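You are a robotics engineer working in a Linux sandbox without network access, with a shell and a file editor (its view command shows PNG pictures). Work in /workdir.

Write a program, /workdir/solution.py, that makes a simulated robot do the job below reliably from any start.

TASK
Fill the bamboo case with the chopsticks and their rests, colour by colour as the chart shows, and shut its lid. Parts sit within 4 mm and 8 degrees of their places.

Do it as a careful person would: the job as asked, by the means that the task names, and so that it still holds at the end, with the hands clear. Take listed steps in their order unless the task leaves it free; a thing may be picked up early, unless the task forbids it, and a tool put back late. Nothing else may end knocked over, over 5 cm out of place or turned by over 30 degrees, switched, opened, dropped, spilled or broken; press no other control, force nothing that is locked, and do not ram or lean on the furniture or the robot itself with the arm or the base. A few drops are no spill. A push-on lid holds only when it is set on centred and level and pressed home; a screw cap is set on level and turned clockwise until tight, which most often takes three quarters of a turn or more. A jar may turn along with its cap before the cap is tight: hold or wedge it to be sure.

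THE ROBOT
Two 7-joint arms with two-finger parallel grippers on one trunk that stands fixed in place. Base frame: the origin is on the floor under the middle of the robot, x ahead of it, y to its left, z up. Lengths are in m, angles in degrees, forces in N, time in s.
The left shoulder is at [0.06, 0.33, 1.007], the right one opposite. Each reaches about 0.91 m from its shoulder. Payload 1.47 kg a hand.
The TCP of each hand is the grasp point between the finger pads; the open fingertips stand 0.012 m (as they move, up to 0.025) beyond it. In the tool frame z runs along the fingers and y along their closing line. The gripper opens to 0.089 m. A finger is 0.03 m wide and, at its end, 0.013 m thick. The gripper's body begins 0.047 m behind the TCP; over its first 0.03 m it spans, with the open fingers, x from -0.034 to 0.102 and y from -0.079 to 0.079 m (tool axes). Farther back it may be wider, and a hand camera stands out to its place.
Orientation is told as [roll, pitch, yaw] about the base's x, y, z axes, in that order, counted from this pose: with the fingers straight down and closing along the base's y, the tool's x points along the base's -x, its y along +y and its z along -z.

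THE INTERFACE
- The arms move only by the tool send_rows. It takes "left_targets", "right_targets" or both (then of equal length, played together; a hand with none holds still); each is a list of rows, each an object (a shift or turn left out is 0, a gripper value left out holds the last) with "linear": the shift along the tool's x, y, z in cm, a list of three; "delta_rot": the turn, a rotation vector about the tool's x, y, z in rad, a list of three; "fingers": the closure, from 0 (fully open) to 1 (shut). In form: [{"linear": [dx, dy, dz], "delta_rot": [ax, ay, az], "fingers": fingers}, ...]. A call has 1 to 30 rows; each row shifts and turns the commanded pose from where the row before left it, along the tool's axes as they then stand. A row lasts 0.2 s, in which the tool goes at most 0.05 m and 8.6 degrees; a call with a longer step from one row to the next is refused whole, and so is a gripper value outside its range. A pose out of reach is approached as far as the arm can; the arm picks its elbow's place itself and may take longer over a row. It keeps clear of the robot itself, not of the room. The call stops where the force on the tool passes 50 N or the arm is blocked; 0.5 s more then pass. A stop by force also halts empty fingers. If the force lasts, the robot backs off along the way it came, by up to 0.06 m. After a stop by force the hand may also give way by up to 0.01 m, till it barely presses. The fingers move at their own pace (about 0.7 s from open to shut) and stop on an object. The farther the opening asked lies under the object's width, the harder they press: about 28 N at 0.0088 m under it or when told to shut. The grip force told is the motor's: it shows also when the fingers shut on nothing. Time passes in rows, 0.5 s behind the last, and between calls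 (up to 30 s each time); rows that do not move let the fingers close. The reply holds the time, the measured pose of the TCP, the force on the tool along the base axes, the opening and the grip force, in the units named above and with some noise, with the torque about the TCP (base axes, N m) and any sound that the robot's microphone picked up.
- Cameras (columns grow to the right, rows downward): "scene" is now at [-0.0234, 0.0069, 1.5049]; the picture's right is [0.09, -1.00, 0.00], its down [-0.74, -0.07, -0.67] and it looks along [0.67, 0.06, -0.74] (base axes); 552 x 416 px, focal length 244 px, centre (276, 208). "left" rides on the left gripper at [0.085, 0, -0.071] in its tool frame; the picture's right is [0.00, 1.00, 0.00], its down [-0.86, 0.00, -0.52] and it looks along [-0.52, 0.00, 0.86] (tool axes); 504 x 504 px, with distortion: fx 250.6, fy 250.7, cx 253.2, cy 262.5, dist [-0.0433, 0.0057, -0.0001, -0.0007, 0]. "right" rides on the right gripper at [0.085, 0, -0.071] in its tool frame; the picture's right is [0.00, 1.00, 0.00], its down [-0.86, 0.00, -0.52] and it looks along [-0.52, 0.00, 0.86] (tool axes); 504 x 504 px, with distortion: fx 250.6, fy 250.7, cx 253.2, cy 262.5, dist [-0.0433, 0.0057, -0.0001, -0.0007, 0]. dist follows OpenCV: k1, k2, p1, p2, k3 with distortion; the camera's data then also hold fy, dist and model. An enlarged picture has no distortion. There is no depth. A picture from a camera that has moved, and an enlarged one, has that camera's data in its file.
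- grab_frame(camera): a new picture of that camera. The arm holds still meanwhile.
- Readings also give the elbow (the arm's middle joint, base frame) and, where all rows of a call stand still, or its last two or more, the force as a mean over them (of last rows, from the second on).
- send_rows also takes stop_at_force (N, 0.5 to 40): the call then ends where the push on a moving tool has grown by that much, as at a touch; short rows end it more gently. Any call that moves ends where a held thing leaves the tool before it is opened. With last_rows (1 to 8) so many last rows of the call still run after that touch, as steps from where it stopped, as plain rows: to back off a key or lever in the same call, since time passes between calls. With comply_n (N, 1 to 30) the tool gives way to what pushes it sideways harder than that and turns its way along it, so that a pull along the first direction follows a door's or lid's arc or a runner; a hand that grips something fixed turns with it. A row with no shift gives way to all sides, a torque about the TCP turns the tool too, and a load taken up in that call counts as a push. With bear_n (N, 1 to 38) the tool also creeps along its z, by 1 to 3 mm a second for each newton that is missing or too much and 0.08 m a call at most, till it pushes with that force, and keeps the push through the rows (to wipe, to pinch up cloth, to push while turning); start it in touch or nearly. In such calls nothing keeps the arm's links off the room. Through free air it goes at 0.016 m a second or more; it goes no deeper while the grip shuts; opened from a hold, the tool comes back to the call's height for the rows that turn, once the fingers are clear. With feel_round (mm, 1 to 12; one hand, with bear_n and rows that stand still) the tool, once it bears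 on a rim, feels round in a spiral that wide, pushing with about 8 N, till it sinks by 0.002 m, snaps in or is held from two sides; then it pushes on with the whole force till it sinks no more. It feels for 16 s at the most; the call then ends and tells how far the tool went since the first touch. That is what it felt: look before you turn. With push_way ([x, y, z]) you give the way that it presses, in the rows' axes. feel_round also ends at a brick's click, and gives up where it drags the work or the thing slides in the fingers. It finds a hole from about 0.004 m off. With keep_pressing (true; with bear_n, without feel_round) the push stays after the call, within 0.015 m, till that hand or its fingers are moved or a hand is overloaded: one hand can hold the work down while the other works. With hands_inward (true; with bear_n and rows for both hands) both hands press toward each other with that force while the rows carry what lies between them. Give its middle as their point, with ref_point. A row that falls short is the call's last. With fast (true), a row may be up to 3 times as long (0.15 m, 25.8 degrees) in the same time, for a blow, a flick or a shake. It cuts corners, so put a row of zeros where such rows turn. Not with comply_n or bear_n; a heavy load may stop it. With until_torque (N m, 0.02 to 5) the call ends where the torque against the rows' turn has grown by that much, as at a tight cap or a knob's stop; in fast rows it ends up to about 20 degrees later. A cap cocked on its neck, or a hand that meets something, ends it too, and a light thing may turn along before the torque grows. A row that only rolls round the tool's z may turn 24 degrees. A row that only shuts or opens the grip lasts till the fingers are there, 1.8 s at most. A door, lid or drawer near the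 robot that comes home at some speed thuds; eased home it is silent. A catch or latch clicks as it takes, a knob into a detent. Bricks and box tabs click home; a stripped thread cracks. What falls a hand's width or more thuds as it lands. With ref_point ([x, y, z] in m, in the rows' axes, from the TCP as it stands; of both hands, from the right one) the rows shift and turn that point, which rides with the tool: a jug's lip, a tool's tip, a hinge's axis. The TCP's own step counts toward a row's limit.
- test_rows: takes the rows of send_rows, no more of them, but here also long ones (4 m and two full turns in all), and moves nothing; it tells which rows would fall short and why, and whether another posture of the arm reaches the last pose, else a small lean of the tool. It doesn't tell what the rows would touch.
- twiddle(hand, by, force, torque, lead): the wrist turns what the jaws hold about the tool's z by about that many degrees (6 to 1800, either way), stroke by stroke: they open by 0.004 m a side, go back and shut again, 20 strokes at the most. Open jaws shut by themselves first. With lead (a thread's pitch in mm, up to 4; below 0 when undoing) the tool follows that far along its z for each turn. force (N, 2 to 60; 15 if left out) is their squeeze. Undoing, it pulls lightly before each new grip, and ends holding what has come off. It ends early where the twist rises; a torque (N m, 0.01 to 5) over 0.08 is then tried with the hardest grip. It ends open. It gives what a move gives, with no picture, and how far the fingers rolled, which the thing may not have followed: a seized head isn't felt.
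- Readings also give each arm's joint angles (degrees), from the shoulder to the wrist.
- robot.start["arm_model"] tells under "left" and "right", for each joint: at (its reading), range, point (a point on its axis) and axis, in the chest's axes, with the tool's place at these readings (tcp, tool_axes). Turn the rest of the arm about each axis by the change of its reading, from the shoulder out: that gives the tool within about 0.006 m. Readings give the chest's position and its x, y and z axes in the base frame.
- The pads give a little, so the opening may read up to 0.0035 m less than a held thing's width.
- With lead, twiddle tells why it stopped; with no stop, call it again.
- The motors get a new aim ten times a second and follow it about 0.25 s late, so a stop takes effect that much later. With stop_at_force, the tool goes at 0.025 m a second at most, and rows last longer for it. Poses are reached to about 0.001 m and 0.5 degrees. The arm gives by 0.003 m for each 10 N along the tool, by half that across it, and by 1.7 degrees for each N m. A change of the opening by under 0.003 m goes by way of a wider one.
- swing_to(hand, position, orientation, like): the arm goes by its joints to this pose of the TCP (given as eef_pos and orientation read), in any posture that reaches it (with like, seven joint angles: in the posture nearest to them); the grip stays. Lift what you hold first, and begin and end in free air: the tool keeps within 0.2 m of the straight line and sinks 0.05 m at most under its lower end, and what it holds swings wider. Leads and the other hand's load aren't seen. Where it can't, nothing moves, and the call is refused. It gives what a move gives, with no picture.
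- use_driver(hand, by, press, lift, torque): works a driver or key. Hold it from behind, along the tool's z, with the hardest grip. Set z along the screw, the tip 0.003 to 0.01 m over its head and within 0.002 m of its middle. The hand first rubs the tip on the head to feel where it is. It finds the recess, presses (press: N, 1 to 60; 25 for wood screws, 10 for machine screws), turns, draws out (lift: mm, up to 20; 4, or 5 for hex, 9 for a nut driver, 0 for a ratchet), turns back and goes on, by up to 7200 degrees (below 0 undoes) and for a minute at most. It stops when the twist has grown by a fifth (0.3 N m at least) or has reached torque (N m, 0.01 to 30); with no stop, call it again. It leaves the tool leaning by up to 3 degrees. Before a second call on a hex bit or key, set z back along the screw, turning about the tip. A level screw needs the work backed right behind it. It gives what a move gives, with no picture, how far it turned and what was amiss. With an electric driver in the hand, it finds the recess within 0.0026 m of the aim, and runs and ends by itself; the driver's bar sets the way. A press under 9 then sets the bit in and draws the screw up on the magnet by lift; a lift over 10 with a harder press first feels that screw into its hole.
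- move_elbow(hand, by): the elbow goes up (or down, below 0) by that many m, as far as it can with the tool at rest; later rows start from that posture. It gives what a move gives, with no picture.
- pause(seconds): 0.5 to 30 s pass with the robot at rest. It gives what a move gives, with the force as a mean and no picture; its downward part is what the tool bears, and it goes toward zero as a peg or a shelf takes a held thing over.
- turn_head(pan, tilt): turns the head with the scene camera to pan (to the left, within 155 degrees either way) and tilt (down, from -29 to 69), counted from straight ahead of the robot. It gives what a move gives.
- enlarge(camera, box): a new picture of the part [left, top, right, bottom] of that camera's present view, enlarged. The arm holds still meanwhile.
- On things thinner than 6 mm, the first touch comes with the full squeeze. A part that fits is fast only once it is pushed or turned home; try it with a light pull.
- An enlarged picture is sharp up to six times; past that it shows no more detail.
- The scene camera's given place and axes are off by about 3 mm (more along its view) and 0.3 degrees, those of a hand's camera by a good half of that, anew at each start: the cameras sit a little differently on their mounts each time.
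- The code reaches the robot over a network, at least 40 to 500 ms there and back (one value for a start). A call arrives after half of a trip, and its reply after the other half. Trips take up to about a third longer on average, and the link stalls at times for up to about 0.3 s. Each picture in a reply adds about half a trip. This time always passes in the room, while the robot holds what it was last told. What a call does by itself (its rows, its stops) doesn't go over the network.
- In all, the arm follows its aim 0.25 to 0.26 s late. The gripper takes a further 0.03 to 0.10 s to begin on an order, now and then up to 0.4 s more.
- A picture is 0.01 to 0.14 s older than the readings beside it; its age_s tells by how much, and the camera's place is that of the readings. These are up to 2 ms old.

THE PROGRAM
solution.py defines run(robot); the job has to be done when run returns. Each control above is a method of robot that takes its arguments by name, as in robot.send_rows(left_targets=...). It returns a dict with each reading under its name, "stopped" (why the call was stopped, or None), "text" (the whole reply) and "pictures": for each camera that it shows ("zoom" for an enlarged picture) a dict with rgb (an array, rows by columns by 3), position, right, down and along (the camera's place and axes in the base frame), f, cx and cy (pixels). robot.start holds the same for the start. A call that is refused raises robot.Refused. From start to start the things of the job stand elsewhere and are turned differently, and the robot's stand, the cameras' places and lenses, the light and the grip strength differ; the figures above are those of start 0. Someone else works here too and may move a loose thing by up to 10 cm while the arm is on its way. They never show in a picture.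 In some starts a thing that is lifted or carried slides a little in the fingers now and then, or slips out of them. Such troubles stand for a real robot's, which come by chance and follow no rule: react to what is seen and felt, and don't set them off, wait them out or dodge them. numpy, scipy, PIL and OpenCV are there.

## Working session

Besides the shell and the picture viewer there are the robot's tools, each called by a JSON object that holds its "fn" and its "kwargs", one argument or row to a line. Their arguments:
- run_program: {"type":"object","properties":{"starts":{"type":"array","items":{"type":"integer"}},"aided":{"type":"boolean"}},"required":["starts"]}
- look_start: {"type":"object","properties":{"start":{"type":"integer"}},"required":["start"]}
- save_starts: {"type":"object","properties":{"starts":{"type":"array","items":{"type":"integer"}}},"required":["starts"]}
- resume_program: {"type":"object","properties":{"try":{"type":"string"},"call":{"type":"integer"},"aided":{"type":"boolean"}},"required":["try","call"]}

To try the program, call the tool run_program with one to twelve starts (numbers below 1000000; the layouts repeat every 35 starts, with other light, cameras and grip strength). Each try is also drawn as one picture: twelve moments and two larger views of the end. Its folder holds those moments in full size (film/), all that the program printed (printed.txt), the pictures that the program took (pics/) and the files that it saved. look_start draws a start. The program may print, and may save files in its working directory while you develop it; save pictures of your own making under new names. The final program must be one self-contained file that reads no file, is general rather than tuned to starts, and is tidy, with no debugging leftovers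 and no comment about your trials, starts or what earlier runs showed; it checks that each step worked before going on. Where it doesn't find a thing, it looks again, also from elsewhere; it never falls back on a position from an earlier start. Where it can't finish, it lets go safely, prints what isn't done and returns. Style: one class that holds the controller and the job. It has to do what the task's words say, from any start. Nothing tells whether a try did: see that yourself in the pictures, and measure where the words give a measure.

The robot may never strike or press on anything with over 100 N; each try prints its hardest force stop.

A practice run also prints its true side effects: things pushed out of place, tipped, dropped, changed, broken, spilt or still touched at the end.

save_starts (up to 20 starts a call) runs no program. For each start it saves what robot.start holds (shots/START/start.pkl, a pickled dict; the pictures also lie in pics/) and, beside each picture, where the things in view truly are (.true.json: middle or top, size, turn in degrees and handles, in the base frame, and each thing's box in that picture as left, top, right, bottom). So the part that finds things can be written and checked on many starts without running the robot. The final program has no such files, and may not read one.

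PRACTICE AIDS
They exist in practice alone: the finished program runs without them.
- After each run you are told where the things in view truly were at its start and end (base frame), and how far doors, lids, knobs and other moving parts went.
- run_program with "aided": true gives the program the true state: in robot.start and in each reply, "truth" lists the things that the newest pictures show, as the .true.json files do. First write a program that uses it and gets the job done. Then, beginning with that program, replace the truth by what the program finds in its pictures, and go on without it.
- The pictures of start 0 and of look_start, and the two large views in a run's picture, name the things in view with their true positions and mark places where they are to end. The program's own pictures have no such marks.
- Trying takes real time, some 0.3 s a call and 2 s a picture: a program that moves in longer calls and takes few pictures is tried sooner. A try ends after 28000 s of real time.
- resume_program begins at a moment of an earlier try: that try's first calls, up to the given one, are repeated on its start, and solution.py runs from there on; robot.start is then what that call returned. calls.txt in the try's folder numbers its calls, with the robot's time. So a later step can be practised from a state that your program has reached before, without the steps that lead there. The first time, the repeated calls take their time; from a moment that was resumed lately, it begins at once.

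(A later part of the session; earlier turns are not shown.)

```bash
cd /workdir && cat src/a_head.py src/f_see.py
```

```text
"""Packs a bamboo gift case with chopsticks and rests as its chart shows, and shuts the lid."""
from collections import Counter
from contextlib import suppress
from functools import partial, reduce
from itertools import groupby, islice, product
from types import SimpleNamespace as Record

import cv2
import numpy as np
from scipy.sparse.csgraph import dijkstra
from scipy.spatial.distance import cdist
from scipy.spatial.transform import Rotation

MM = 0.001
UP = np.array([0.0, 0.0, 1.0])
FINGERS_DOWN = np.diag([-1.0, 1.0, -1.0])
HANDS = {"left": 1, "right": -1}
COLOURS = ("red", "yellow", "green", "blue", "black")

# The arm and its gripper.
UPPER_ARM, FOREARM, FOREARM_KINK = 0.2977, 0.3512, np.radians(12.7)
WRIST_BACK, WRIST_OFFSET = 0.2468, 0.076
FULL_OPENING, WIDE = 0.0888, 0.08
HAND_CAMERA = np.array([0.085, 0.0, -0.071])
PARKED_JOINTS, READY_JOINTS = [-40, -25, 0, 127, 0, 77, -40], [-17, 18, 0, 80, 0, 82, -17]
MOUNT_LEEWAY = (0.003,) * 3 + (0.005,) * 3
HAND_BOXES = MM * np.array([        # x, y, z ranges in tool axes: housing, plug, camera, flange
    [-34, 34, -54, 54, -155, -46], [-56, -30, -20, 20, -120, -78],
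    [30, 110, -17, 17, -125, -62], [-42, 42, -50, 50, -230, -150]])

# The case, in its own axes: u from the pockets to the coloured ends, v toward the hinge, z up.
HALF_U, HALF_V, WALL, RIM, FLOOR = 0.153, 0.107, 0.006, 0.0268, 0.0055
DIVIDER_U, DIVIDER_TOP, RAILS_U, TEETH_TOP = -0.0844, 0.0248, (-0.042, 0.108), 0.024
BAYS_U = (-0.0632, 0.129)
POCKET_U, POCKET_HALF, POCKET_TOP = -0.1168, (0.0233, 0.00925), 0.0095
ROW_PITCH, PAIR_HALF, STICK_U, STICK_Z = 0.038, 0.008, 0.0328, 0.018
HINGE_V, HINGE_Z, LID_LENGTH, LID_THICK, LID_FRAME = 0.1076, 0.0276, 0.213, 0.006, 0.02
LID_OPEN, LID_SHUT = 120.0, 2.0
CASE_BOX = np.array([[-HALF_U, -HALF_V, -1.0], [HALF_U, HALF_V, 1.0]])
CASE_BOXES = np.array(
    [[u - 0.003, u + 0.003, -HALF_V, HALF_V, 0, top] for u, top in (
        (0.003 - HALF_U, RIM), (HALF_U - 0.003, RIM), (DIVIDER_U, DIVIDER_TOP),
        (RAILS_U[0], TEETH_TOP), (RAILS_U[1], TEETH_TOP))]
    + [[-HALF_U, HALF_U, v - 0.003, v + 0.003, 0, RIM] for v in (0.003 - HALF_V, HALF_V - 0.003)]
    + [[u - 0.0035, u + 0.0035, -HALF_V, HALF_V, 0, POCKET_TOP] for u in (POCKET_U - 0.0268, POCKET_U + 0.0268)]
    + [[-HALF_U, DIVIDER_U, v - 0.00975, v + 0.00975, 0, POCKET_TOP] for v in ROW_PITCH * np.arange(-2.5, 3)])
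LID_BOX = np.array([[-HALF_U, HALF_U, -LID_LENGTH, 0, 0, LID_THICK]])
LID_BARS = np.array([[u, u + LID_FRAME, -LID_LENGTH, 0, 0, LID_THICK] for u in (-HALF_U, HALF_U - LID_FRAME)]
                    + [[-HALF_U, HALF_U, y - LID_FRAME, y, 0, LID_THICK] for y in (0, LID_FRAME - LID_LENGTH)])

# The parts. A chopstick's x runs toward its coloured end, a rest's z toward its saddle.
STICK_HALF, BAND_START, BUTT_RADIUS, POINT_RADIUS = 0.1125, 0.0525, 0.0036, 0.0017
REST_HALF, SADDLE, REST_ROLLS = np.array([0.022, 0.008, 0.0085]), 0.004, (0, 90, 180, 270)
RACK_RAIL, CHART_MIDDLE = 0.074, 0.115

# The ways of working.
LID_REACH, WEDGE, NOTCH, SLIDE, STICK_DIP, PATIENCE = 0.009, 52.0, 0.007, 0.038, 0.0278, 5000
POCKET_TRIES = MM * np.array([(0, 0, 0), (1.7, 0, 0), (-1.7, 0, 0), (0, 1.3, 0), (0, -1.3, 0),
                              (3.4, 0, 0), (-3.4, 0, 0)])

# Patterns as seen from above: a colour, a stroke (x, y to x, y in mm) that has it, and strokes beside it that don't.
CASE_PATTERN = [("wood", (-140, -104, 140, -104), (-140, -140, 140, -140), (-10, -70, 80, -70)),
                ("wood", (-10, 104, 80, 104), (-10, 65, 80, 65)), ("wood", (150, -95, 150, 95), (190, -95, 190, 95)),
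                ("wood", (108, -80, 108, 80), (70, -80, 70, 80)), ("wood", (-42, -80, -42, 80), (0, -80, 0, 80)),
                ("wood", (-84, -80, -84, 80), (0, -80, 0, 80)), ("wood", (-150, -95, -150, 95), (-190, -95, -190, 95))]
STICK_PATTERN = [(None, (58, 0, 106, 0), (58, 8, 106, 8), (58, -8, 106, -8)), (None, (96, 0, 108, 0), (120, 0, 130, 0)),
                 (None, (56, 0, 68, 0), (32, 0, 44, 0)),
                 ("wood", (-100, 0, 45, 0), (-100, 8, 45, 8), (-100, -8, 45, -8))]
REST_PATTERN = [(None, (-17, side * 4, 17, side * 4), (-17, side * 18, 17, side * 18)) for side in (-1, 1)]
REST_PATTERN += [(None, (end * 15, -4, end * 15, 4), (end * 33, -4, end * 33, 4)) for end in (-1, 1)]
DOUBTFUL = 0.7
COARSE, FINE = (0.02, 0.012, 0.008), (0.005, 0.003, 0.002, 0.001, 0.001)


def unit(v):
    v = np.asarray(v, float)
    return v / (np.linalg.norm(v, axis=-1, keepdims=True) + 1e-12)


def turn(axis, degrees):
    """The rotation about an axis, given as a vector or as one of "x", "y", "z"."""
    axis = np.eye(3)["xyz".index(axis)] if isinstance(axis, str) else unit(axis)
    return cv2.Rodrigues(axis * np.radians(degrees))[0]


def rotvec(R):
    return Rotation.from_matrix(R).as_rotvec()


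def angle_between(A, B):
    return np.degrees(np.arccos(np.clip((np.trace(A.T @ B) - 1) / 2, -1, 1)))


def level_axes(direction):
    """Axes with x along the direction and z as nearly upward as that allows."""
    x = unit(direction)
    y = unit(np.cross(UP, x))
    return np.stack([x, y, np.cross(x, y)], 1)


def is_askew(part):
    """Whether it is a rest that lies on none of its long faces."""
    return part.kind == "rest" and part.pose[1][2, 2] < 0.9999


def line(a, b, step):
    a, b = np.asarray(a, float), np.asarray(b, float)
    return np.linspace(a, b, int(np.linalg.norm(b - a) / step) + 2)


def stick_radius(x):
    return np.interp(x, [-STICK_HALF, BAND_START], [POINT_RADIUS, BUTT_RADIUS])


def fingertip(opening):
    """How far the fingertips stand beyond the TCP: they swing on 55 mm links."""
    return np.sqrt(0.055 ** 2 - (opening / 2 - 0.009) ** 2) - 0.0298


def box_distance(points, low, high):
    d = np.maximum(low - points, points - high)
    return np.linalg.norm(np.maximum(d, 0), axis=-1) + np.minimum(d.max(-1), 0)


def crosses(points, eye, boxes):
    """Whether a box stands between each point and the eye."""
    way = (eye - points)[:, None] + 1e-12
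    a, b = (boxes[:, ::2] - points[:, None]) / way, (boxes[:, 1::2] - points[:, None]) / way
    enter, leave = np.minimum(a, b).max(2), np.maximum(a, b).min(2)
    return (leave > np.maximum(enter, 0) + 0.001).any(1)


def segment_distance(points, a, b):
    t = np.clip((points - a) @ (b - a) / ((b - a) @ (b - a) + 1e-12), 0, 1)
    return np.linalg.norm(points - a - t[..., None] * (b - a), axis=-1)

    # ------------------------------------------------------------------ pictures

    def picture(self, camera, data):
        """A picture with its camera's data and, for each pixel, how like wood and each colour it is."""
        rgb = cv2.GaussianBlur(np.asarray(data["rgb"], np.float32), (0, 0), 0.6)
        r, g, b = np.moveaxis(np.log(rgb + 6), 2, 0)
        grey = (2 - (abs(r - g - 0.03) + abs(g - b - 0.03)) / 0.22).clip(0, 1)
        wood = np.where(rgb[..., 0] > 240, np.maximum(r - b, 1.5 * (g - b)), r - b)      # in a glare the red is cut off
        like = {"wood": wood,
                "shaft": 2 * g - b - 0.5 * r,
                "black": 0.6 * grey * ((np.median(g[::4, ::4]) - g).clip(0) + (r - b + 0.1).clip(0, 0.2)),
                "red": (r - g - 0.6 * abs(g - b) - 0.15).clip(0),
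                "yellow": (g - b - 1.2 * abs(r - g) - 0.17).clip(0),
                "green": 1.5 * (g - np.maximum(r, b) - 0.02).clip(0),
                "blue": 1.5 * (b - np.maximum(r, g) - 0.13).clip(0)}
        return Record(camera=camera, rgb=rgb, like=like, light=0.12 * (r + g + b),
                      eye=np.array(data["position"], float),
                      axes=np.array([data["right"], data["down"], data["along"]], float).T,
                      focal=np.array([data["f"], data.get("fy", data["f"])]), centre=np.array([data["cx"], data["cy"]]),
                      lens=data.get("dist", [0] * 5),
                      hand=(self.pose(camera), self.opening(camera)) if camera in HANDS else None)

    def snap(self, camera):
        return self.picture(camera, self.robot.grab_frame(camera=camera)["pictures"][camera])

    def panorama(self, points=None):
        """The scene camera's picture, three times enlarged and made sharp round the points."""
        whole = self.robot.grab_frame(camera="scene")["pictures"]["scene"]
        size = np.array(np.shape(whole["rgb"])[1::-1])
        canvas = cv2.resize(np.float32(whole["rgb"]), None, fx=3, fy=3, interpolation=cv2.INTER_CUBIC)
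        if points is not None:
            pixels, tile = self.project(self.picture("scene", whole), points), size // 3
            low, high = np.clip(pixels.min(0), 0, size - tile), np.clip(pixels.max(0) - tile, 0, size - tile)
            counts = np.ceil(np.maximum(high - low, 0) / (tile - 4)).astype(int) + 1
            starts = [np.linspace(a, b, n) if n > 1 else [(a + b) / 2] for a, b, n in zip(low, high, counts)]
            for corner in product(*starts):
                box = [int(v) for v in (*corner, *(corner + tile))]
                zoom = self.robot.enlarge(camera="scene", box=box)["pictures"]["zoom"]
                scale = 3 * whole["f"] / zoom["f"]
                shift = [3 * whole[c] - scale * (zoom[c] - 0.5) - 0.5 for c in ("cx", "cy")]
                warp = np.column_stack([scale * np.eye(2), shift])
                left, top, right, bottom = 3 * np.array(box) + [2, 2, -2, -2]
                sharp = cv2.warpAffine(np.float32(zoom["rgb"]), warp, (right, bottom), flags=cv2.INTER_CUBIC,
                                       borderMode=cv2.BORDER_REPLICATE)[top:, left:]
                region = canvas[top:bottom, left:right]
                region[:] = sharp * np.median((region + 1) / (sharp.clip(0) + 1))
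        lens = {key: 3 * whole[key] for key in ("f", "cx", "cy")}
        return self.picture("scene", {**whole, **lens, "rgb": canvas.clip(0, 255)})

    def station(self, picture):
        """The camera's place and axes, put right by what is known of its mount."""
        mount = self.mounts[picture.camera]
        return picture.eye + picture.axes @ mount[:3], picture.axes @ cv2.Rodrigues(mount[3:])[0]

    def project(self, picture, points):
        eye, axes = self.station(picture)
        local = (np.asarray(points, float) - eye) @ axes
        x, y = np.moveaxis(local[..., :2] / np.maximum(local[..., 2:], 0.01), -1, 0).clip(-2, 2)
        k1, k2, p1, p2, k3 = picture.lens
        r2 = x * x + y * y
        gain = 1 + r2 * (k1 + r2 * (k2 + r2 * k3)) + 2 * (p1 * y + p2 * x)
        return picture.centre + picture.focal * np.stack([x * gain + p2 * r2, y * gain + p1 * r2], -1)

    @staticmethod
    def sample(image, pixels):
        at = np.float32(pixels - 0.5)
        return cv2.remap(image, at[..., 0], at[..., 1], cv2.INTER_LINEAR, borderMode=cv2.BORDER_REPLICATE)

    def in_sight(self, picture, points):
        """Which points lie in the picture, hidden neither by the case and its lid nor by the camera's own hand."""
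        eye = self.station(picture)[0]
        pixels = self.project(picture, points)
        seen = ((pixels > 6) & (pixels < np.array(picture.rgb.shape[1::-1]) - 6)).all(1)
        seen &= np.linalg.norm(points - eye, axis=1) < 0.0025 * picture.focal[0]
        solids = [(self.case, CASE_BOXES), (self.lid_pose(self.lid_angle), LID_BARS)]
        if picture.hand:
            pose, opening = picture.hand
            tip, pad = fingertip(opening), opening / 2 + 0.0007
            boxes = [[-0.036, 0.036, -0.07, 0.07, -0.1, -0.045]]
            for side in (-1, 1):
                boxes.append([-0.017, 0.017, *sorted((side * pad, side * (pad + 0.015))), tip - 0.06, tip + 0.001])
                boxes.append([-0.02, 0.02, *sorted((side * (pad + 0.004), side * (pad + 0.05))), -0.05, tip - 0.03])
            solids.append((pose, np.array(boxes)))
        for (p, R), boxes in solids:
            seen &= ~crosses((points - p) @ R, (eye - p) @ R, boxes)
        return seen

    # ------------------------------------------------------------------ outlines
    # An outline is a list of (points, tangents, outward directions, colour inside, half width) in the
    # thing's axes, as seen from an eye that is given in those axes. An edge has no width, a thin shaft has.

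    def case_outline(self, eye):
        """The edges between the case's wood and its lining or the table, save where a part hides them."""
        balls = np.vstack([np.zeros((0, 4))] + [self.part_balls(part)[::2] for part in self.parts if part.pose])
        screens = self.to_case(balls[:, :3]) - eye
        u, v, bar = HALF_U - WALL, HALF_V - WALL, 0.003
        ends = [DIVIDER_U + bar, RAILS_U[0] - bar, RAILS_U[0] + bar, RAILS_U[1] - bar, RAILS_U[1] + bar, u]
        rings = [(-HALF_U, HALF_U, -HALF_V, HALF_V, 1, 0.0, (RIM, RIM, None, RIM))]
        rings += [(ends[i], ends[i + 1], -v, v, -1, FLOOR, (RIM, right, RIM, left))
                  for i, left, right in ((0, DIVIDER_TOP, None), (2, None, None), (4, None, RIM))]
        rings += [(POCKET_U - POCKET_HALF[0], POCKET_U + POCKET_HALF[0], row - POCKET_HALF[1], row + POCKET_HALF[1],
                   -1, FLOOR, (POCKET_TOP,) * 4) for row in ROW_PITCH * np.arange(-2, 3)]
        outline = []
        for u0, u1, v0, v1, sense, foot, tops in rings:
            corners = np.array([(u0, v0, 0), (u1, v0, 0), (u1, v1, 0), (u0, v1, 0)])
            for a, b, top in zip(corners, np.roll(corners, -1, 0), tops):
                along = unit(b - a)
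                outward = sense * np.cross(along, UP)
                height = foot if (eye - a) @ outward > 0 else top
                if height is not None:
                    points = line(a + 0.005 * along, b - 0.005 * along, 0.01) + height * UP
                    beside = (screens ** 2).sum(1) - (unit(points - eye) @ screens.T) ** 2
                    outline.append((points[(beside > (balls[:, 3] + 0.003) ** 2).all(1)], along, outward, "wood", 0.0))
        return outline

    @staticmethod
    def lid_outline(eye):
        """From within: the three free edges. From without: those edges of the frame's face that look away."""
        outline, without = [], eye[2] > 0
        for inset, sense in ((0.0, 1), (LID_FRAME, -1))[:1 + without]:
            u, near, far = HALF_U - inset, -inset, inset - LID_LENGTH
            corners = np.array([(-u, near, 0), (-u, far, 0), (u, far, 0), (u, near, 0), (-u, near, 0)])
            for a, b in zip(corners, corners[1:4 + without]):
                outward = sense * np.cross(unit(b - a), UP)
                faces = (eye - a) @ outward > 0
                if not (faces and without):
                    points = line(a + 0.1 * (b - a), b - 0.1 * (b - a), 0.012) + LID_THICK * (faces or without) * UP
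                    outline.append((points, b - a, outward, "wood", 0.0))
        return outline

    @staticmethod
    def rest_outline(colour, roll):
        """The border of the face that looks up: the glaze mirrors too much on the others."""
        a, half, h = REST_HALF - 0.0002
        t = np.linspace(-1, 1, 13)
        rims = [np.column_stack(np.broadcast_arrays(a * t, y, z)) @ turn("x", roll).T
                for y in (-half, half) for z in (-h, h - SADDLE * (1 - t * t))]
        near, far = sorted(sorted(rims, key=lambda rim: -rim[0, 2])[:2], key=lambda rim: rim[0, 1])
        x, y, _ = np.eye(3)
        outline = [(rim[1:-1], rim[2:] - rim[:-2], side * y, colour, 0.0) for rim, side in ((near, -1), (far, 1))]
        return outline + [(np.linspace(near[i], far[i], 8)[1:-1], y, end * x, colour, 0.0)
                          for i, end in ((0, -1), (-1, 1))]

    def part_outline(self, part, eye):
        if part.kind == "rest":
            return self.rest_outline(part.colour, part.roll)
        x = np.array([1.0, 0.0, 0.0])
        toward = unit(eye * [0, 1, 1])
        across = np.cross(x, toward)
        shaft = line((0.004 - STICK_HALF) * x, (BAND_START - 0.004) * x, 0.005)
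        band = line((BAND_START + 0.004) * x, (STICK_HALF - 0.004) * x, 0.005)
        spread = np.linspace(-0.3, 0.3, 3)[:, None] * across
        butt = STICK_HALF * x + BUTT_RADIUS * (spread + np.sign(STICK_HALF - eye[0]) * 0.8 * toward)
        outline = [(band + side * BUTT_RADIUS * across, x, side * across, part.colour, 0.0) for side in (-1, 1)]
        outline += [(shaft, x, across, "wood", stick_radius(shaft[:, :1])), (butt, across, x, part.colour, 0.0),
                    (BAND_START * x + BUTT_RADIUS * (spread + toward), across, -x, part.colour, 0.0)]
        point_stands_out = part.pose and not self.in_case(part.pose[0])
        return outline + [(POINT_RADIUS * spread - STICK_HALF * x, across, -x, "wood", 0.0)] * bool(point_stands_out)

    # ------------------------------------------------------------------ fitting outlines to pictures

    def edges(self, picture, outline, pose, radius):
        """Seeks the picture's edges within the radius of the outline. Gives the points of the outline that
        are in sight, their image's gradient across the edge, and how many pixels off the edge lies (or nan)."""
        p, R = pose
        eye = self.station(picture)[0]
        pieces = outline((eye - p) @ R)
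        local, tangents, outward, half = (np.vstack([np.broadcast_to(piece[i], piece[0].shape) for piece in pieces])
                                          for i in (0, 1, 2, 4))
        colours = np.array([piece[3] for piece in pieces for _ in piece[0]])
        points = p + local @ R.T
        seen = self.in_sight(picture, points + 0.0015 * unit(eye - points))
        points, tangents, outward, colours = points[seen], tangents[seen] @ R.T, outward[seen] @ R.T, colours[seen]
        if not seen.any():
            return Record(points=points, colours=colours, gradient=points, miss=np.zeros(0))
        pixels = self.project(picture, points)
        motion = (self.project(picture, points[:, None] + 1e-4 * np.eye(3)) - pixels[:, None]) / 1e-4
        along = unit(np.einsum("nk,nkj->nj", tangents, motion))
        normal = along[:, ::-1] * [1, -1]
        normal *= np.sign(np.einsum("nk,nkj,nj->n", outward, motion, normal))[:, None]
        gradient = np.einsum("nkj,nj->nk", motion, normal)
        steps = np.linspace(-1, 1, 41)
        scale = np.linalg.norm(gradient, axis=1, keepdims=True)
        offsets, half = np.maximum(radius * scale, 2.0) * steps, half[seen, :1] * scale

        def drop(image, span, shift=0.0):
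            return sum(sign * self.sample(image, pixels[:, None] + side * along[:, None]
                                          + (offsets + shift - sign * span)[..., None] * normal[:, None])
                       for sign in (-1, 1) for side in (-1, 0, 1)) / 3

        gate = sum(drop(picture.like[colour], 2.0) * (colours == colour)[:, None] for colour in set(colours))
        gate = np.maximum(gate, drop(picture.light, 2.0) * (colours != "wood")[:, None])
        strength = np.linalg.norm(drop(picture.rgb, 0.8), axis=2) * np.clip((gate - 0.02) / 0.12, 0, 1)
        strength *= np.clip(gate, 0.05, 1) ** (1 if radius > 0.002 else 0)
        if half.any():
            ridges = [drop(picture.like[key], 1.5, half) - drop(picture.like[key], 1.5, -half)
                      for key in ("wood", "shaft")]
            ridge = np.max(ridges, 0).clip(0) / 2
            gate = np.where(half > 0, ridge, gate)
            strength = np.where(half > 0, 100 * ridge ** 2 + ridge * 10, strength)
        best = (np.sqrt(strength) * np.exp(-0.5 * steps ** 2)).argmax(1)[:, None]
        peak, at = (np.take_along_axis(values, best, 1) for values in (strength, offsets))
        weights = np.maximum(strength - 0.6 * peak, 0) * (abs(offsets - at) < 1.5) + 1e-9
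        found = (np.take_along_axis(gate, best, 1) > 0.06) & (peak > 0.5) & (abs(steps[best]) < 1)
        miss = np.where(found[:, 0], (weights * offsets).sum(1) / weights.sum(1), np.nan)
        return Record(points=points, colours=colours, gradient=gradient, miss=miss)

    def fit(self, pictures, outline, pose, leeway, radii, calibrate=False):
        """Moves the pose, within its leeway (m and rad, own axes), till the outline lies on the pictures' edges.
        Each of the radii is a round that seeks the edges so far off. To calibrate, the mounts move too."""
        cameras = sorted(self.mounts) if calibrate else []
        leeway = np.r_[leeway, [v for camera in cameras for v in MOUNT_LEEWAY]] + 1e-7
        total = np.r_[np.zeros(6), [v for camera in cameras for v in self.mounts[camera]]]
        for radius in radii:
            p, R = pose
            rows, misses, scales = [], [], []
            for picture in pictures:
                edges = self.edges(picture, outline, pose, radius)
                points, gradient, miss = edges.points, edges.gradient, edges.miss
                eye, axes = self.station(picture)
                row = [gradient @ R, np.cross(points - p, gradient) @ R]
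                for camera in cameras:
                    row += [-(camera == picture.camera) * v @ axes
                            for v in (gradient, np.cross(points - eye, gradient))]
                found = ~np.isnan(miss)
                rows.append(np.hstack(row)[found])
                misses.append(miss[found])
                scales.append(np.maximum(0.3 * radius * np.linalg.norm(gradient[found], axis=1), 0.5))
            J, miss, scale = np.vstack(rows) * leeway, np.concatenate(misses), np.concatenate(scales)
            step = np.zeros(len(leeway))
            for widen in (3, 2, 1, 1, 1):
                weight = 1 / ((widen * scale) ** 2 + (miss - J @ step) ** 2)
                step = np.linalg.solve((J.T * weight) @ J + np.eye(len(step)), J.T @ (weight * miss) - total / leeway)
            step *= leeway
            total += step
            pose = p + R @ step[:3], R @ cv2.Rodrigues(step[3:6])[0]
            self.mounts.update(zip(cameras, total[6:].reshape(-1, 6).copy()))
        return pose

    def match(self, pictures, outline, pose, doubt=0.0):
        """The share of the outline that the pictures bear out, for the colour that fares worst.
        Where little of it is in sight, the share leans toward the doubt."""
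        found = [self.edges(picture, outline, pose, 0.0015) for picture in pictures]
        good = np.concatenate([abs(edges.miss) < np.maximum(0.001 * np.linalg.norm(edges.gradient, axis=1), 1.0)
                               for edges in found])
        colours = {piece[3] for piece in outline(UP)}
        groups = [np.concatenate([edges.colours == colour for edges in found]) for colour in colours]
        return min((good[group].sum() + doubt * max(16 - group.sum(), 0)) / max(group.sum(), 16) for group in groups)

    def snugness(self, picture, outline, pose):
        """A finer measure than the match: how closely the picture's edges follow the outline where it fits best."""
        pose = self.fit([picture], outline, pose, (0.01, 0.01, 0, 0, 0, 0.3), FINE)
        edges = self.edges(picture, outline, pose, 0.002)
        misses = edges.miss / np.linalg.norm(edges.gradient, axis=1)
        return np.nansum(1 / (1 + (misses / 0.0004) ** 2)) / max(len(misses), 16)

    def lid_pose(self, degrees):
        """The lid's axes: x along the hinge, y from the free edge to the hinge, z out of its outer face."""
        return self.from_case([0, HINGE_V, HINGE_Z]), self.case[1] @ turn("x", -degrees)
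```

```bash
cd /workdir && cat src/g_find.py
```

```text
    # ------------------------------------------------------------------ finding things

    def scan(self, picture, pattern, low, high, height, cell, degrees, count):
        """The level poses within an area, best first, at which the picture as seen from above shows the pattern."""
        pad = int(np.abs([strokes for _, *some in pattern for strokes in some]).max() * 1.25 * MM / cell) + 1
        xs, ys = (np.arange(a - pad * cell, b + pad * cell, cell) for a, b in zip(low, high))
        pixels = self.project(picture, np.stack(np.broadcast_arrays(xs[:, None], ys, height), -1))
        views = {colour: cv2.GaussianBlur(self.sample(picture.like[colour], pixels), (0, 0), 0.7)
                 for colour, *_ in pattern}
        xs, ys, pixels = xs[pad:-pad], ys[pad:-pad], pixels[pad:-pad, pad:-pad]

        def mean(colour, stroke, yaw):
            points = line(stroke[:2], stroke[2:], 8 * cell / MM) * MM @ turn("z", yaw)[:2, :2].T
            cells = pad + np.round(points / cell).astype(int)
            return sum(views[colour][i:i + len(xs), k:k + len(ys)] for i, k in cells) / len(cells)

        best, yaws = np.zeros((2, len(xs), len(ys)), np.float32)
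        for yaw in range(0, 360, degrees):
            score = 1.0
            for colour, stroke, *flanks in pattern:
                beside = reduce(np.maximum, (mean(colour, flank, yaw) for flank in flanks))
                score = score * (mean(colour, stroke, yaw) - beside).clip(0.02, 0.8)
            yaws[score > best] = yaw
            best = np.maximum(best, score)
        best = best ** (1 / len(pattern)) * ((pixels > 0) & (pixels < picture.rgb.shape[1::-1])).all(2)
        peaks = np.argwhere((best == cv2.dilate(best, np.ones((7, 7)))) & (best > 0.04))
        return [(best[i, k], (np.array([xs[i], ys[k], height]), turn("z", yaws[i, k])))
                for i, k in sorted(peaks, key=lambda peak: -best[tuple(peak)])[:count]]

    def spot_case(self, picture):
        """Seeks the case anywhere ahead, at any table height while that isn't known. Tells whether it was found."""
        heights = [self.table] if self.table else np.arange(0.6, 0.92, 0.04)
        guesses = [guess for height in heights
                   for guess in self.scan(picture, CASE_PATTERN, (0.2, -0.7), (1.0, 0.7), height + RIM, 0.006, 4, 3)]
        leeway = (0.03, 0.03, 0 if self.table else 0.03, 0, 0, 0.1)
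        best = 0.45, self.case
        for (_, (p, R)), flip in product(sorted(guesses, key=lambda guess: -guess[0])[:4], (0, 180)):
            self.case = p - RIM * UP, R @ turn("z", flip)
            for radii in (COARSE, FINE):
                self.case = self.fit([picture], self.case_outline, self.case, leeway, radii)
            share = self.match([picture], self.case_outline, self.case)
            best = (share, self.case) if share > best[0] else best
        self.place_case(best[1])
        return best[0] > 0.45

    def track_case(self, pictures, radii=FINE[1:], leeway=0.0003):
        """Trims the case's pose. Tells whether the pictures, the last above all, agree with it."""
        pose = self.fit(pictures, self.case_outline, self.case, (leeway, leeway, 0, 0, 0, 5 * leeway), radii)
        log('    case', np.round(1000 * self.to_case(pose[0]), 1), '%.2f' % angle_between(pose[1], self.case[1]), '%.2f' % self.match(pictures[-1:], self.case_outline, pose, 1.0))
        if self.match(pictures[-1:], self.case_outline, pose, doubt=1.0) < 0.55:
            return False
        self.place_case(pose)
        return True

    def place_case(self, pose):
        self.case = pose
        for slot in self.slots:
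            if slot.part:
                slot.part.pose = self.seat(slot)

    def spot_lid(self, pictures):
        """Notes how far the lid stands open, if the pictures show it. Most often it leans on its stop."""
        shares, before = {}, self.lid_angle
        for self.lid_angle in np.arange(LID_OPEN, -1, -1):
            shares[self.lid_angle] = self.match(pictures, self.lid_outline, self.lid_pose(self.lid_angle))
            if shares[LID_OPEN] > 0.5:
                break
        best = max(shares, key=shares.get)
        log('    lid', best, '%.2f' % shares[best])
        self.lid_angle = best if shares[best] > 0.35 else before

    def colour_at(self, kind, pictures, pose):
        """The colour that the pictures show where a part of this kind would have its own, or None."""
        p, R = pose
        ends = (BAND_START + 0.005, STICK_HALF - 0.005) if kind == "chopstick" else (-0.018, 0.018)
        xs = np.linspace(*ends, 12)
        points = p + xs[:, None] * R[:, 0] + (0.001 if kind == "chopstick" else 0.006) * UP
        seen = np.concatenate([self.in_sight(picture, points) for picture in pictures])
        samples = {colour: np.concatenate([self.sample(picture.like[colour], self.project(picture, points[None]))[0]
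                                           for picture in pictures])
                   for colour in COLOURS}
        likeness = {colour: np.percentile(samples[colour][seen], 70) if seen.any() else 0.0 for colour in COLOURS}
        best = max(COLOURS, key=likeness.get)
        return best if likeness[best] > 0.08 else None

    def stands_out(self, picture, pose):
        """How well a black rest at this pose is set off all round. A shadow or a piece of a bar is not."""
        p, R = pose
        corners = p + (np.array(list(product((-1, 1), repeat=3))) * (REST_HALF - 0.001 * UP)) @ R.T
        hull = cv2.convexHull(np.float32(self.project(picture, corners)))[:, 0]
        span = max(0.0025 * picture.focal[0] / np.linalg.norm(p - picture.eye), 2.0)
        contrasts = []
        for a, b in zip(hull, np.roll(hull, -1, 0)):
            outward = span * unit((b - a)[::-1] * [1, -1])
            outward *= np.sign(outward @ (a - hull.mean(0)))
            border = line(a, b, span)[None]
            dark, light = (self.sample(image, border - outward) - self.sample(image, border + outward)
                           for image in (picture.like["black"], picture.light))
            contrasts.extend(np.maximum(dark, 0.7 * abs(light))[0, 1:-1])
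        return np.percentile(contrasts or [0.0], 15)

    def band_shift(self, part, pictures, pose):
        """How far along the stick's line its coloured band lies from where this pose has it."""
        p, R = pose
        xs = np.arange(-0.05, 0.181, MM)
        points = p + xs[:, None] * R[:, 0] + np.array([-0.0015, 0, 0.0015])[:, None, None] * R[:, 1]
        seen = np.array([self.in_sight(picture, points[1] + 0.004 * UP) for picture in pictures])
        likeness = np.array([self.sample(picture.like[part.colour], self.project(picture, points)).max(0)
                             for picture in pictures])
        on_band = seen & (xs > BAND_START) & (xs < STICK_HALF)
        level = max(np.percentile(likeness[on_band], 70), 0.08) if on_band.any() else np.inf
        votes = (((likeness / level).clip(0, 1) - 0.45) * seen).sum(0)
        shifts = np.arange(-0.05, 0.051, MM)
        at = xs - shifts[:, None]
        borders = BAND_START - 0.03, BAND_START, STICK_HALF, STICK_HALF + 0.01
        pattern = np.select([at < border for border in borders], [0, -1, 1, -0.5])
        return shifts[(pattern @ votes - 20 * abs(shifts)).argmax()]

    def fit_part(self, part, pictures, pose, radii=FINE):
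        """The part's pose near the given one, and the share of its outline that the pictures bear out."""
        outline = partial(self.part_outline, part)
        sights = unit((np.array([picture.eye for picture in pictures]) - pose[0]) @ pose[1] * [0, 1, 1])
        depth = (sights @ sights.T).min() < np.cos(np.radians(12))
        if part.kind == "chopstick":
            leeway = (0.01, 0.01, 0.005 * depth, 0, 0.05 * depth, 0.1)
        else:
            leeway = (0.01, 0.01, 0.0005, 0, 0, 0.3)
        pose = self.fit(pictures, outline, pose, leeway, radii)
        shift = self.band_shift(part, pictures, pose) if part.kind == "chopstick" else 0.0
        if abs(shift) > 0.0035:
            pose = self.fit(pictures, outline, (pose[0] + shift * pose[1][:, 0], pose[1]), leeway, FINE)
        if part.kind == "chopstick" and len(pictures) > 1 and not depth:
            sloped = self.fit(pictures, outline, pose, (0.01, 0.01, 0.005, 0, 0.05, 0.1), (0.007,) + FINE)
            gain = self.match(pictures, outline, sloped) - self.match(pictures, outline, pose)
            pose = sloped if abs(sloped[1][2, 0]) > 0.05 and gain > 0.03 else pose
        if part.kind == "rest" and len(pictures) > 2 and self.in_case(pose[0]):
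            p, R = self.fit(pictures, outline, pose, (0.01, 0.01, 0.004, 0, 0.15, 0.3), FINE)
            end_is_up = p[2] + REST_HALF[0] * abs(R[2, 0]) > self.table + FLOOR + REST_HALF[2] + 0.003
            pose = (p, R) if end_is_up else pose
        return Record(share=self.match(pictures, outline, pose) * self.credit(part, pictures, pose), pose=pose)

    def credit(self, part, pictures, pose):
        """How far the colours at this pose speak for the part, from 0 to 1."""
        credit = 1.0 if self.colour_at(part.kind, pictures, pose) == part.colour else 0.4
        if (part.kind, part.colour) == ("rest", "black") and not self.in_case(pose[0]):
            contrasts = [self.stands_out(picture, pose) for picture in pictures if self.shows(picture, part.kind, pose)]
            credit *= np.clip(np.mean(contrasts or [0.0]) / 0.09, 0, 1)
        return credit

    def cover(self, picture, colour, middles, axes):
        """How much of the colour a rest at each of these poses covers in the picture, less what else it covers."""
        sights = np.einsum("nij,ni->nj", axes, unit(picture.eye - middles))
        total = 0.0
        for k in range(3):
            ticks = [np.linspace(-1, 1, n) if i != k else [1.0] for i, n in enumerate((9, 4, 4))]
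            face = np.array(list(product(*ticks))) * (REST_HALF - MM)
            points = middles[:, None] + np.sign(sights[:, k, None, None]) * face @ axes.transpose(0, 2, 1)
            likeness = (self.sample(picture.like[colour], self.project(picture, points)) / 0.3).clip(0, 1).mean(1)
            total += abs(sights[:, k]) * REST_HALF[1] / REST_HALF[k] * (likeness - 0.4)
        return total

    def settle(self, part, pictures, middle):
        """The pose, at any height and turn, at which a rest best covers its colour round the middle."""
        random, count = np.random.default_rng(0), 800
        middles, axes = middle + random.normal(0, 0.006, (count, 3)), Rotation.random(count, 0).as_matrix()
        for scale in 0.8 ** np.arange(12):
            middles = np.resize(middles, (count, 3)) + random.normal(0, 0.005 * scale, (count, 3))
            nudges = Rotation.from_rotvec(random.normal(0, 0.3 * scale, (count, 3))).as_matrix()
            axes = np.resize(axes, (count, 3, 3)) @ nudges
            scores = np.mean([self.cover(picture, part.colour, middles, axes) for picture in pictures], 0)
            best = np.argsort(-scores)[:count // 10]
            middles, axes = middles[best], axes[best]
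        pose = middles[0], max((axes[0] @ turn("x", roll) for roll in REST_ROLLS), key=lambda R: R[2, 2])
        return Record(share=(0.55 + scores.max() / 3) * self.credit(part, pictures, pose), pose=pose)

    def best_stance(self, part, pictures, guess):
        """Tries the ways in which a part may lie that the first picture shows at the guess, the usual one first."""
        def lifted(height, slope=0):
            return eye + (p - eye) * (height - eye[2]) / (p[2] - eye[2]), R @ turn("y", slope)

        eye, p, R = self.station(pictures[0])[0], guess[0], level_axes(guess[1][:, 0])
        if part.kind == "chopstick":
            stances = [lifted(self.table + height) for height in (STICK_Z, BUTT_RADIUS, RIM + 0.002)]
            stances += [lifted(self.table + STICK_Z - BUTT_RADIUS, slope) for slope in (-5, 5)]
            stances += [lifted(self.table + RIM, slope) for slope in (-12, 12) if part.shaken]
        else:
            floors = [self.table + height for height in (FLOOR, STICK_Z + BUTT_RADIUS) if self.in_case(p)]
            stances = [lifted(height + REST_HALF[2]) for height in (self.ground([p])[0], *floors)]
        best = None
        for stance in stances:
            result = self.fit_part(part, pictures, stance, (0.007,) + FINE)
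            best = result if best is None or result.share > best.share else best
            decided = best.share > 0.92 if part.shaken else not 0.15 <= best.share <= 0.85
            if decided or len(pictures) == 1:
                return best
        if part.kind == "rest" and part.shaken:
            askew = self.settle(part, pictures, lifted(self.table + RIM - 0.005)[0])
            middle = askew.pose[0]
            if askew.share > 0.5 and middle[2] > self.ground([middle])[0] + REST_HALF[2] + 0.005:
                return askew
        return best

    def spot_part(self, part, pictures, middle, reach, need):
        """Seeks a part round a place, but neither on the chart nor where another part lies.
        Gives how well it is borne out, or 0."""
        def taken(pose):
            others = [(other.kind, other.pose) for other in self.parts
                      if other is not part and other.pose and (other.colour == part.colour or not part.shaken)]
            return pose[0][0] > self.far_edge or any(self.coincide((part.kind, pose), other) for other in others)

        stick = part.kind == "chopstick"
        pattern = [(colour or part.colour, *strokes) for colour, *strokes in (STICK_PATTERN if stick else REST_PATTERN)]
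        area = middle[:2] - reach, middle[:2] + reach, self.table + (STICK_Z if stick else REST_HALF[2])
        best = Record(share=need, pose=None)
        for picture in pictures:
            guesses = (guess for _, guess in self.scan(picture, pattern, *area, 0.002, 2 if stick else 10, 60))
            guesses = (guess for guess in guesses if not taken(guess) and self.shows(picture, part.kind, guess))
            for guess in islice(guesses, 4):
                others = [other for other in pictures if other is not picture and self.shows(other, part.kind, guess)]
                others.sort(key=lambda other: np.linalg.norm(other.eye - guess[0]))
                result = self.best_stance(part, [picture] + others[:3], guess)
                result.share = result.share if others else min(result.share - 0.1, DOUBTFUL - 0.01)
                result.share -= 0.25 * self.is_mirage(part, result.pose)
                log('      guess', part.colour, part.kind, np.round(result.pose[0], 3), '%.2f' % result.share, len(others))
                best = result if result.share > best.share and not taken(result.pose) else best
                if best.share > 0.75:
                    break
            if best.share > 0.75:
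                break
        part.pose = best.pose
        return best.share if best.pose else 0.0

    @staticmethod
    def hallmark(kind, pose):
        """The middle of a part's coloured piece."""
        return pose[0] + (kind == "chopstick") * (BAND_START + STICK_HALF) / 2 * pose[1][:, 0]

    def shows(self, picture, kind, pose):
        return self.in_sight(picture, self.hallmark(kind, pose)[None] + 0.008 * UP)[0]

    def coincide(self, one, other):
        """Whether the coloured pieces of two parts, each given as its kind and pose, are the same piece."""
        along, across, _ = abs((self.hallmark(*one) - self.hallmark(*other)) @ level_axes(other[1][1][:, 0]))
        if one[0] == other[0] == "chopstick":
            parallel = one[1][1][:, 0] @ other[1][1][:, 0] > 0.998
            return along < (0.2 if parallel else 0.055) and across < 0.007
        return along < 0.025 and across < 0.011

    def is_mirage(self, part, pose):
        """Whether the part was once thought to lie so, to no avail."""
        return any(self.coincide((part.kind, pose), (part.kind, mirage)) for mirage in part.mirages)

    def spot_chart(self, picture):
        """Seeks the chart's column of five swatches. Gives their colours from the hinge on, and the column's place."""
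        cell, (x, y, _) = 0.002, self.case[0]
        ys, zs = np.arange(y - 0.6, y + 0.6, cell), self.table + np.arange(0.45, -0.15, -cell)
        wall = np.stack(np.broadcast_arrays(x + 0.35, ys, zs[:, None]), -1)
        pixels = self.project(picture, wall)
        views = {colour: cv2.blur(self.sample(like, pixels), (7, 3)) for colour, like in picture.like.items()}
        best = 0.06, None
        for pitch, slant in product(np.arange(0.024, 0.052, 0.0015) / cell, np.linspace(-0.3, 0.3, 7)):
            def at(view, rows):
                return np.roll(view, (-round(rows * pitch), -round(rows * pitch * slant)), (0, 1))

            contrasts = np.array([views[c] - np.maximum(at(views[c], -0.5), at(views[c], 0.5)) for c in COLOURS])
            on_wood = np.minimum(at(views["wood"], -0.5), at(views["wood"], 0.5)) > 0.35
            swatches = contrasts.max(0).clip(0, 0.3) * on_wood
            score = np.prod([at(swatches, row) for row in range(-2, 3)], 0) ** 0.2
            spot = np.unravel_index(score.argmax(), score.shape)
            if score[spot] <= best[0]:
                continue
            order = [COLOURS[at(contrasts.argmax(0), row)[spot]] for row in range(-2, 3)]
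            if len(set(order)) == len(COLOURS):
                eye = self.station(picture)[0]
                sight = wall[spot] - eye
                best = score[spot], (order, eye + sight * (self.table + CHART_MIDDLE - eye[2]) / sight[2])
        return best
```

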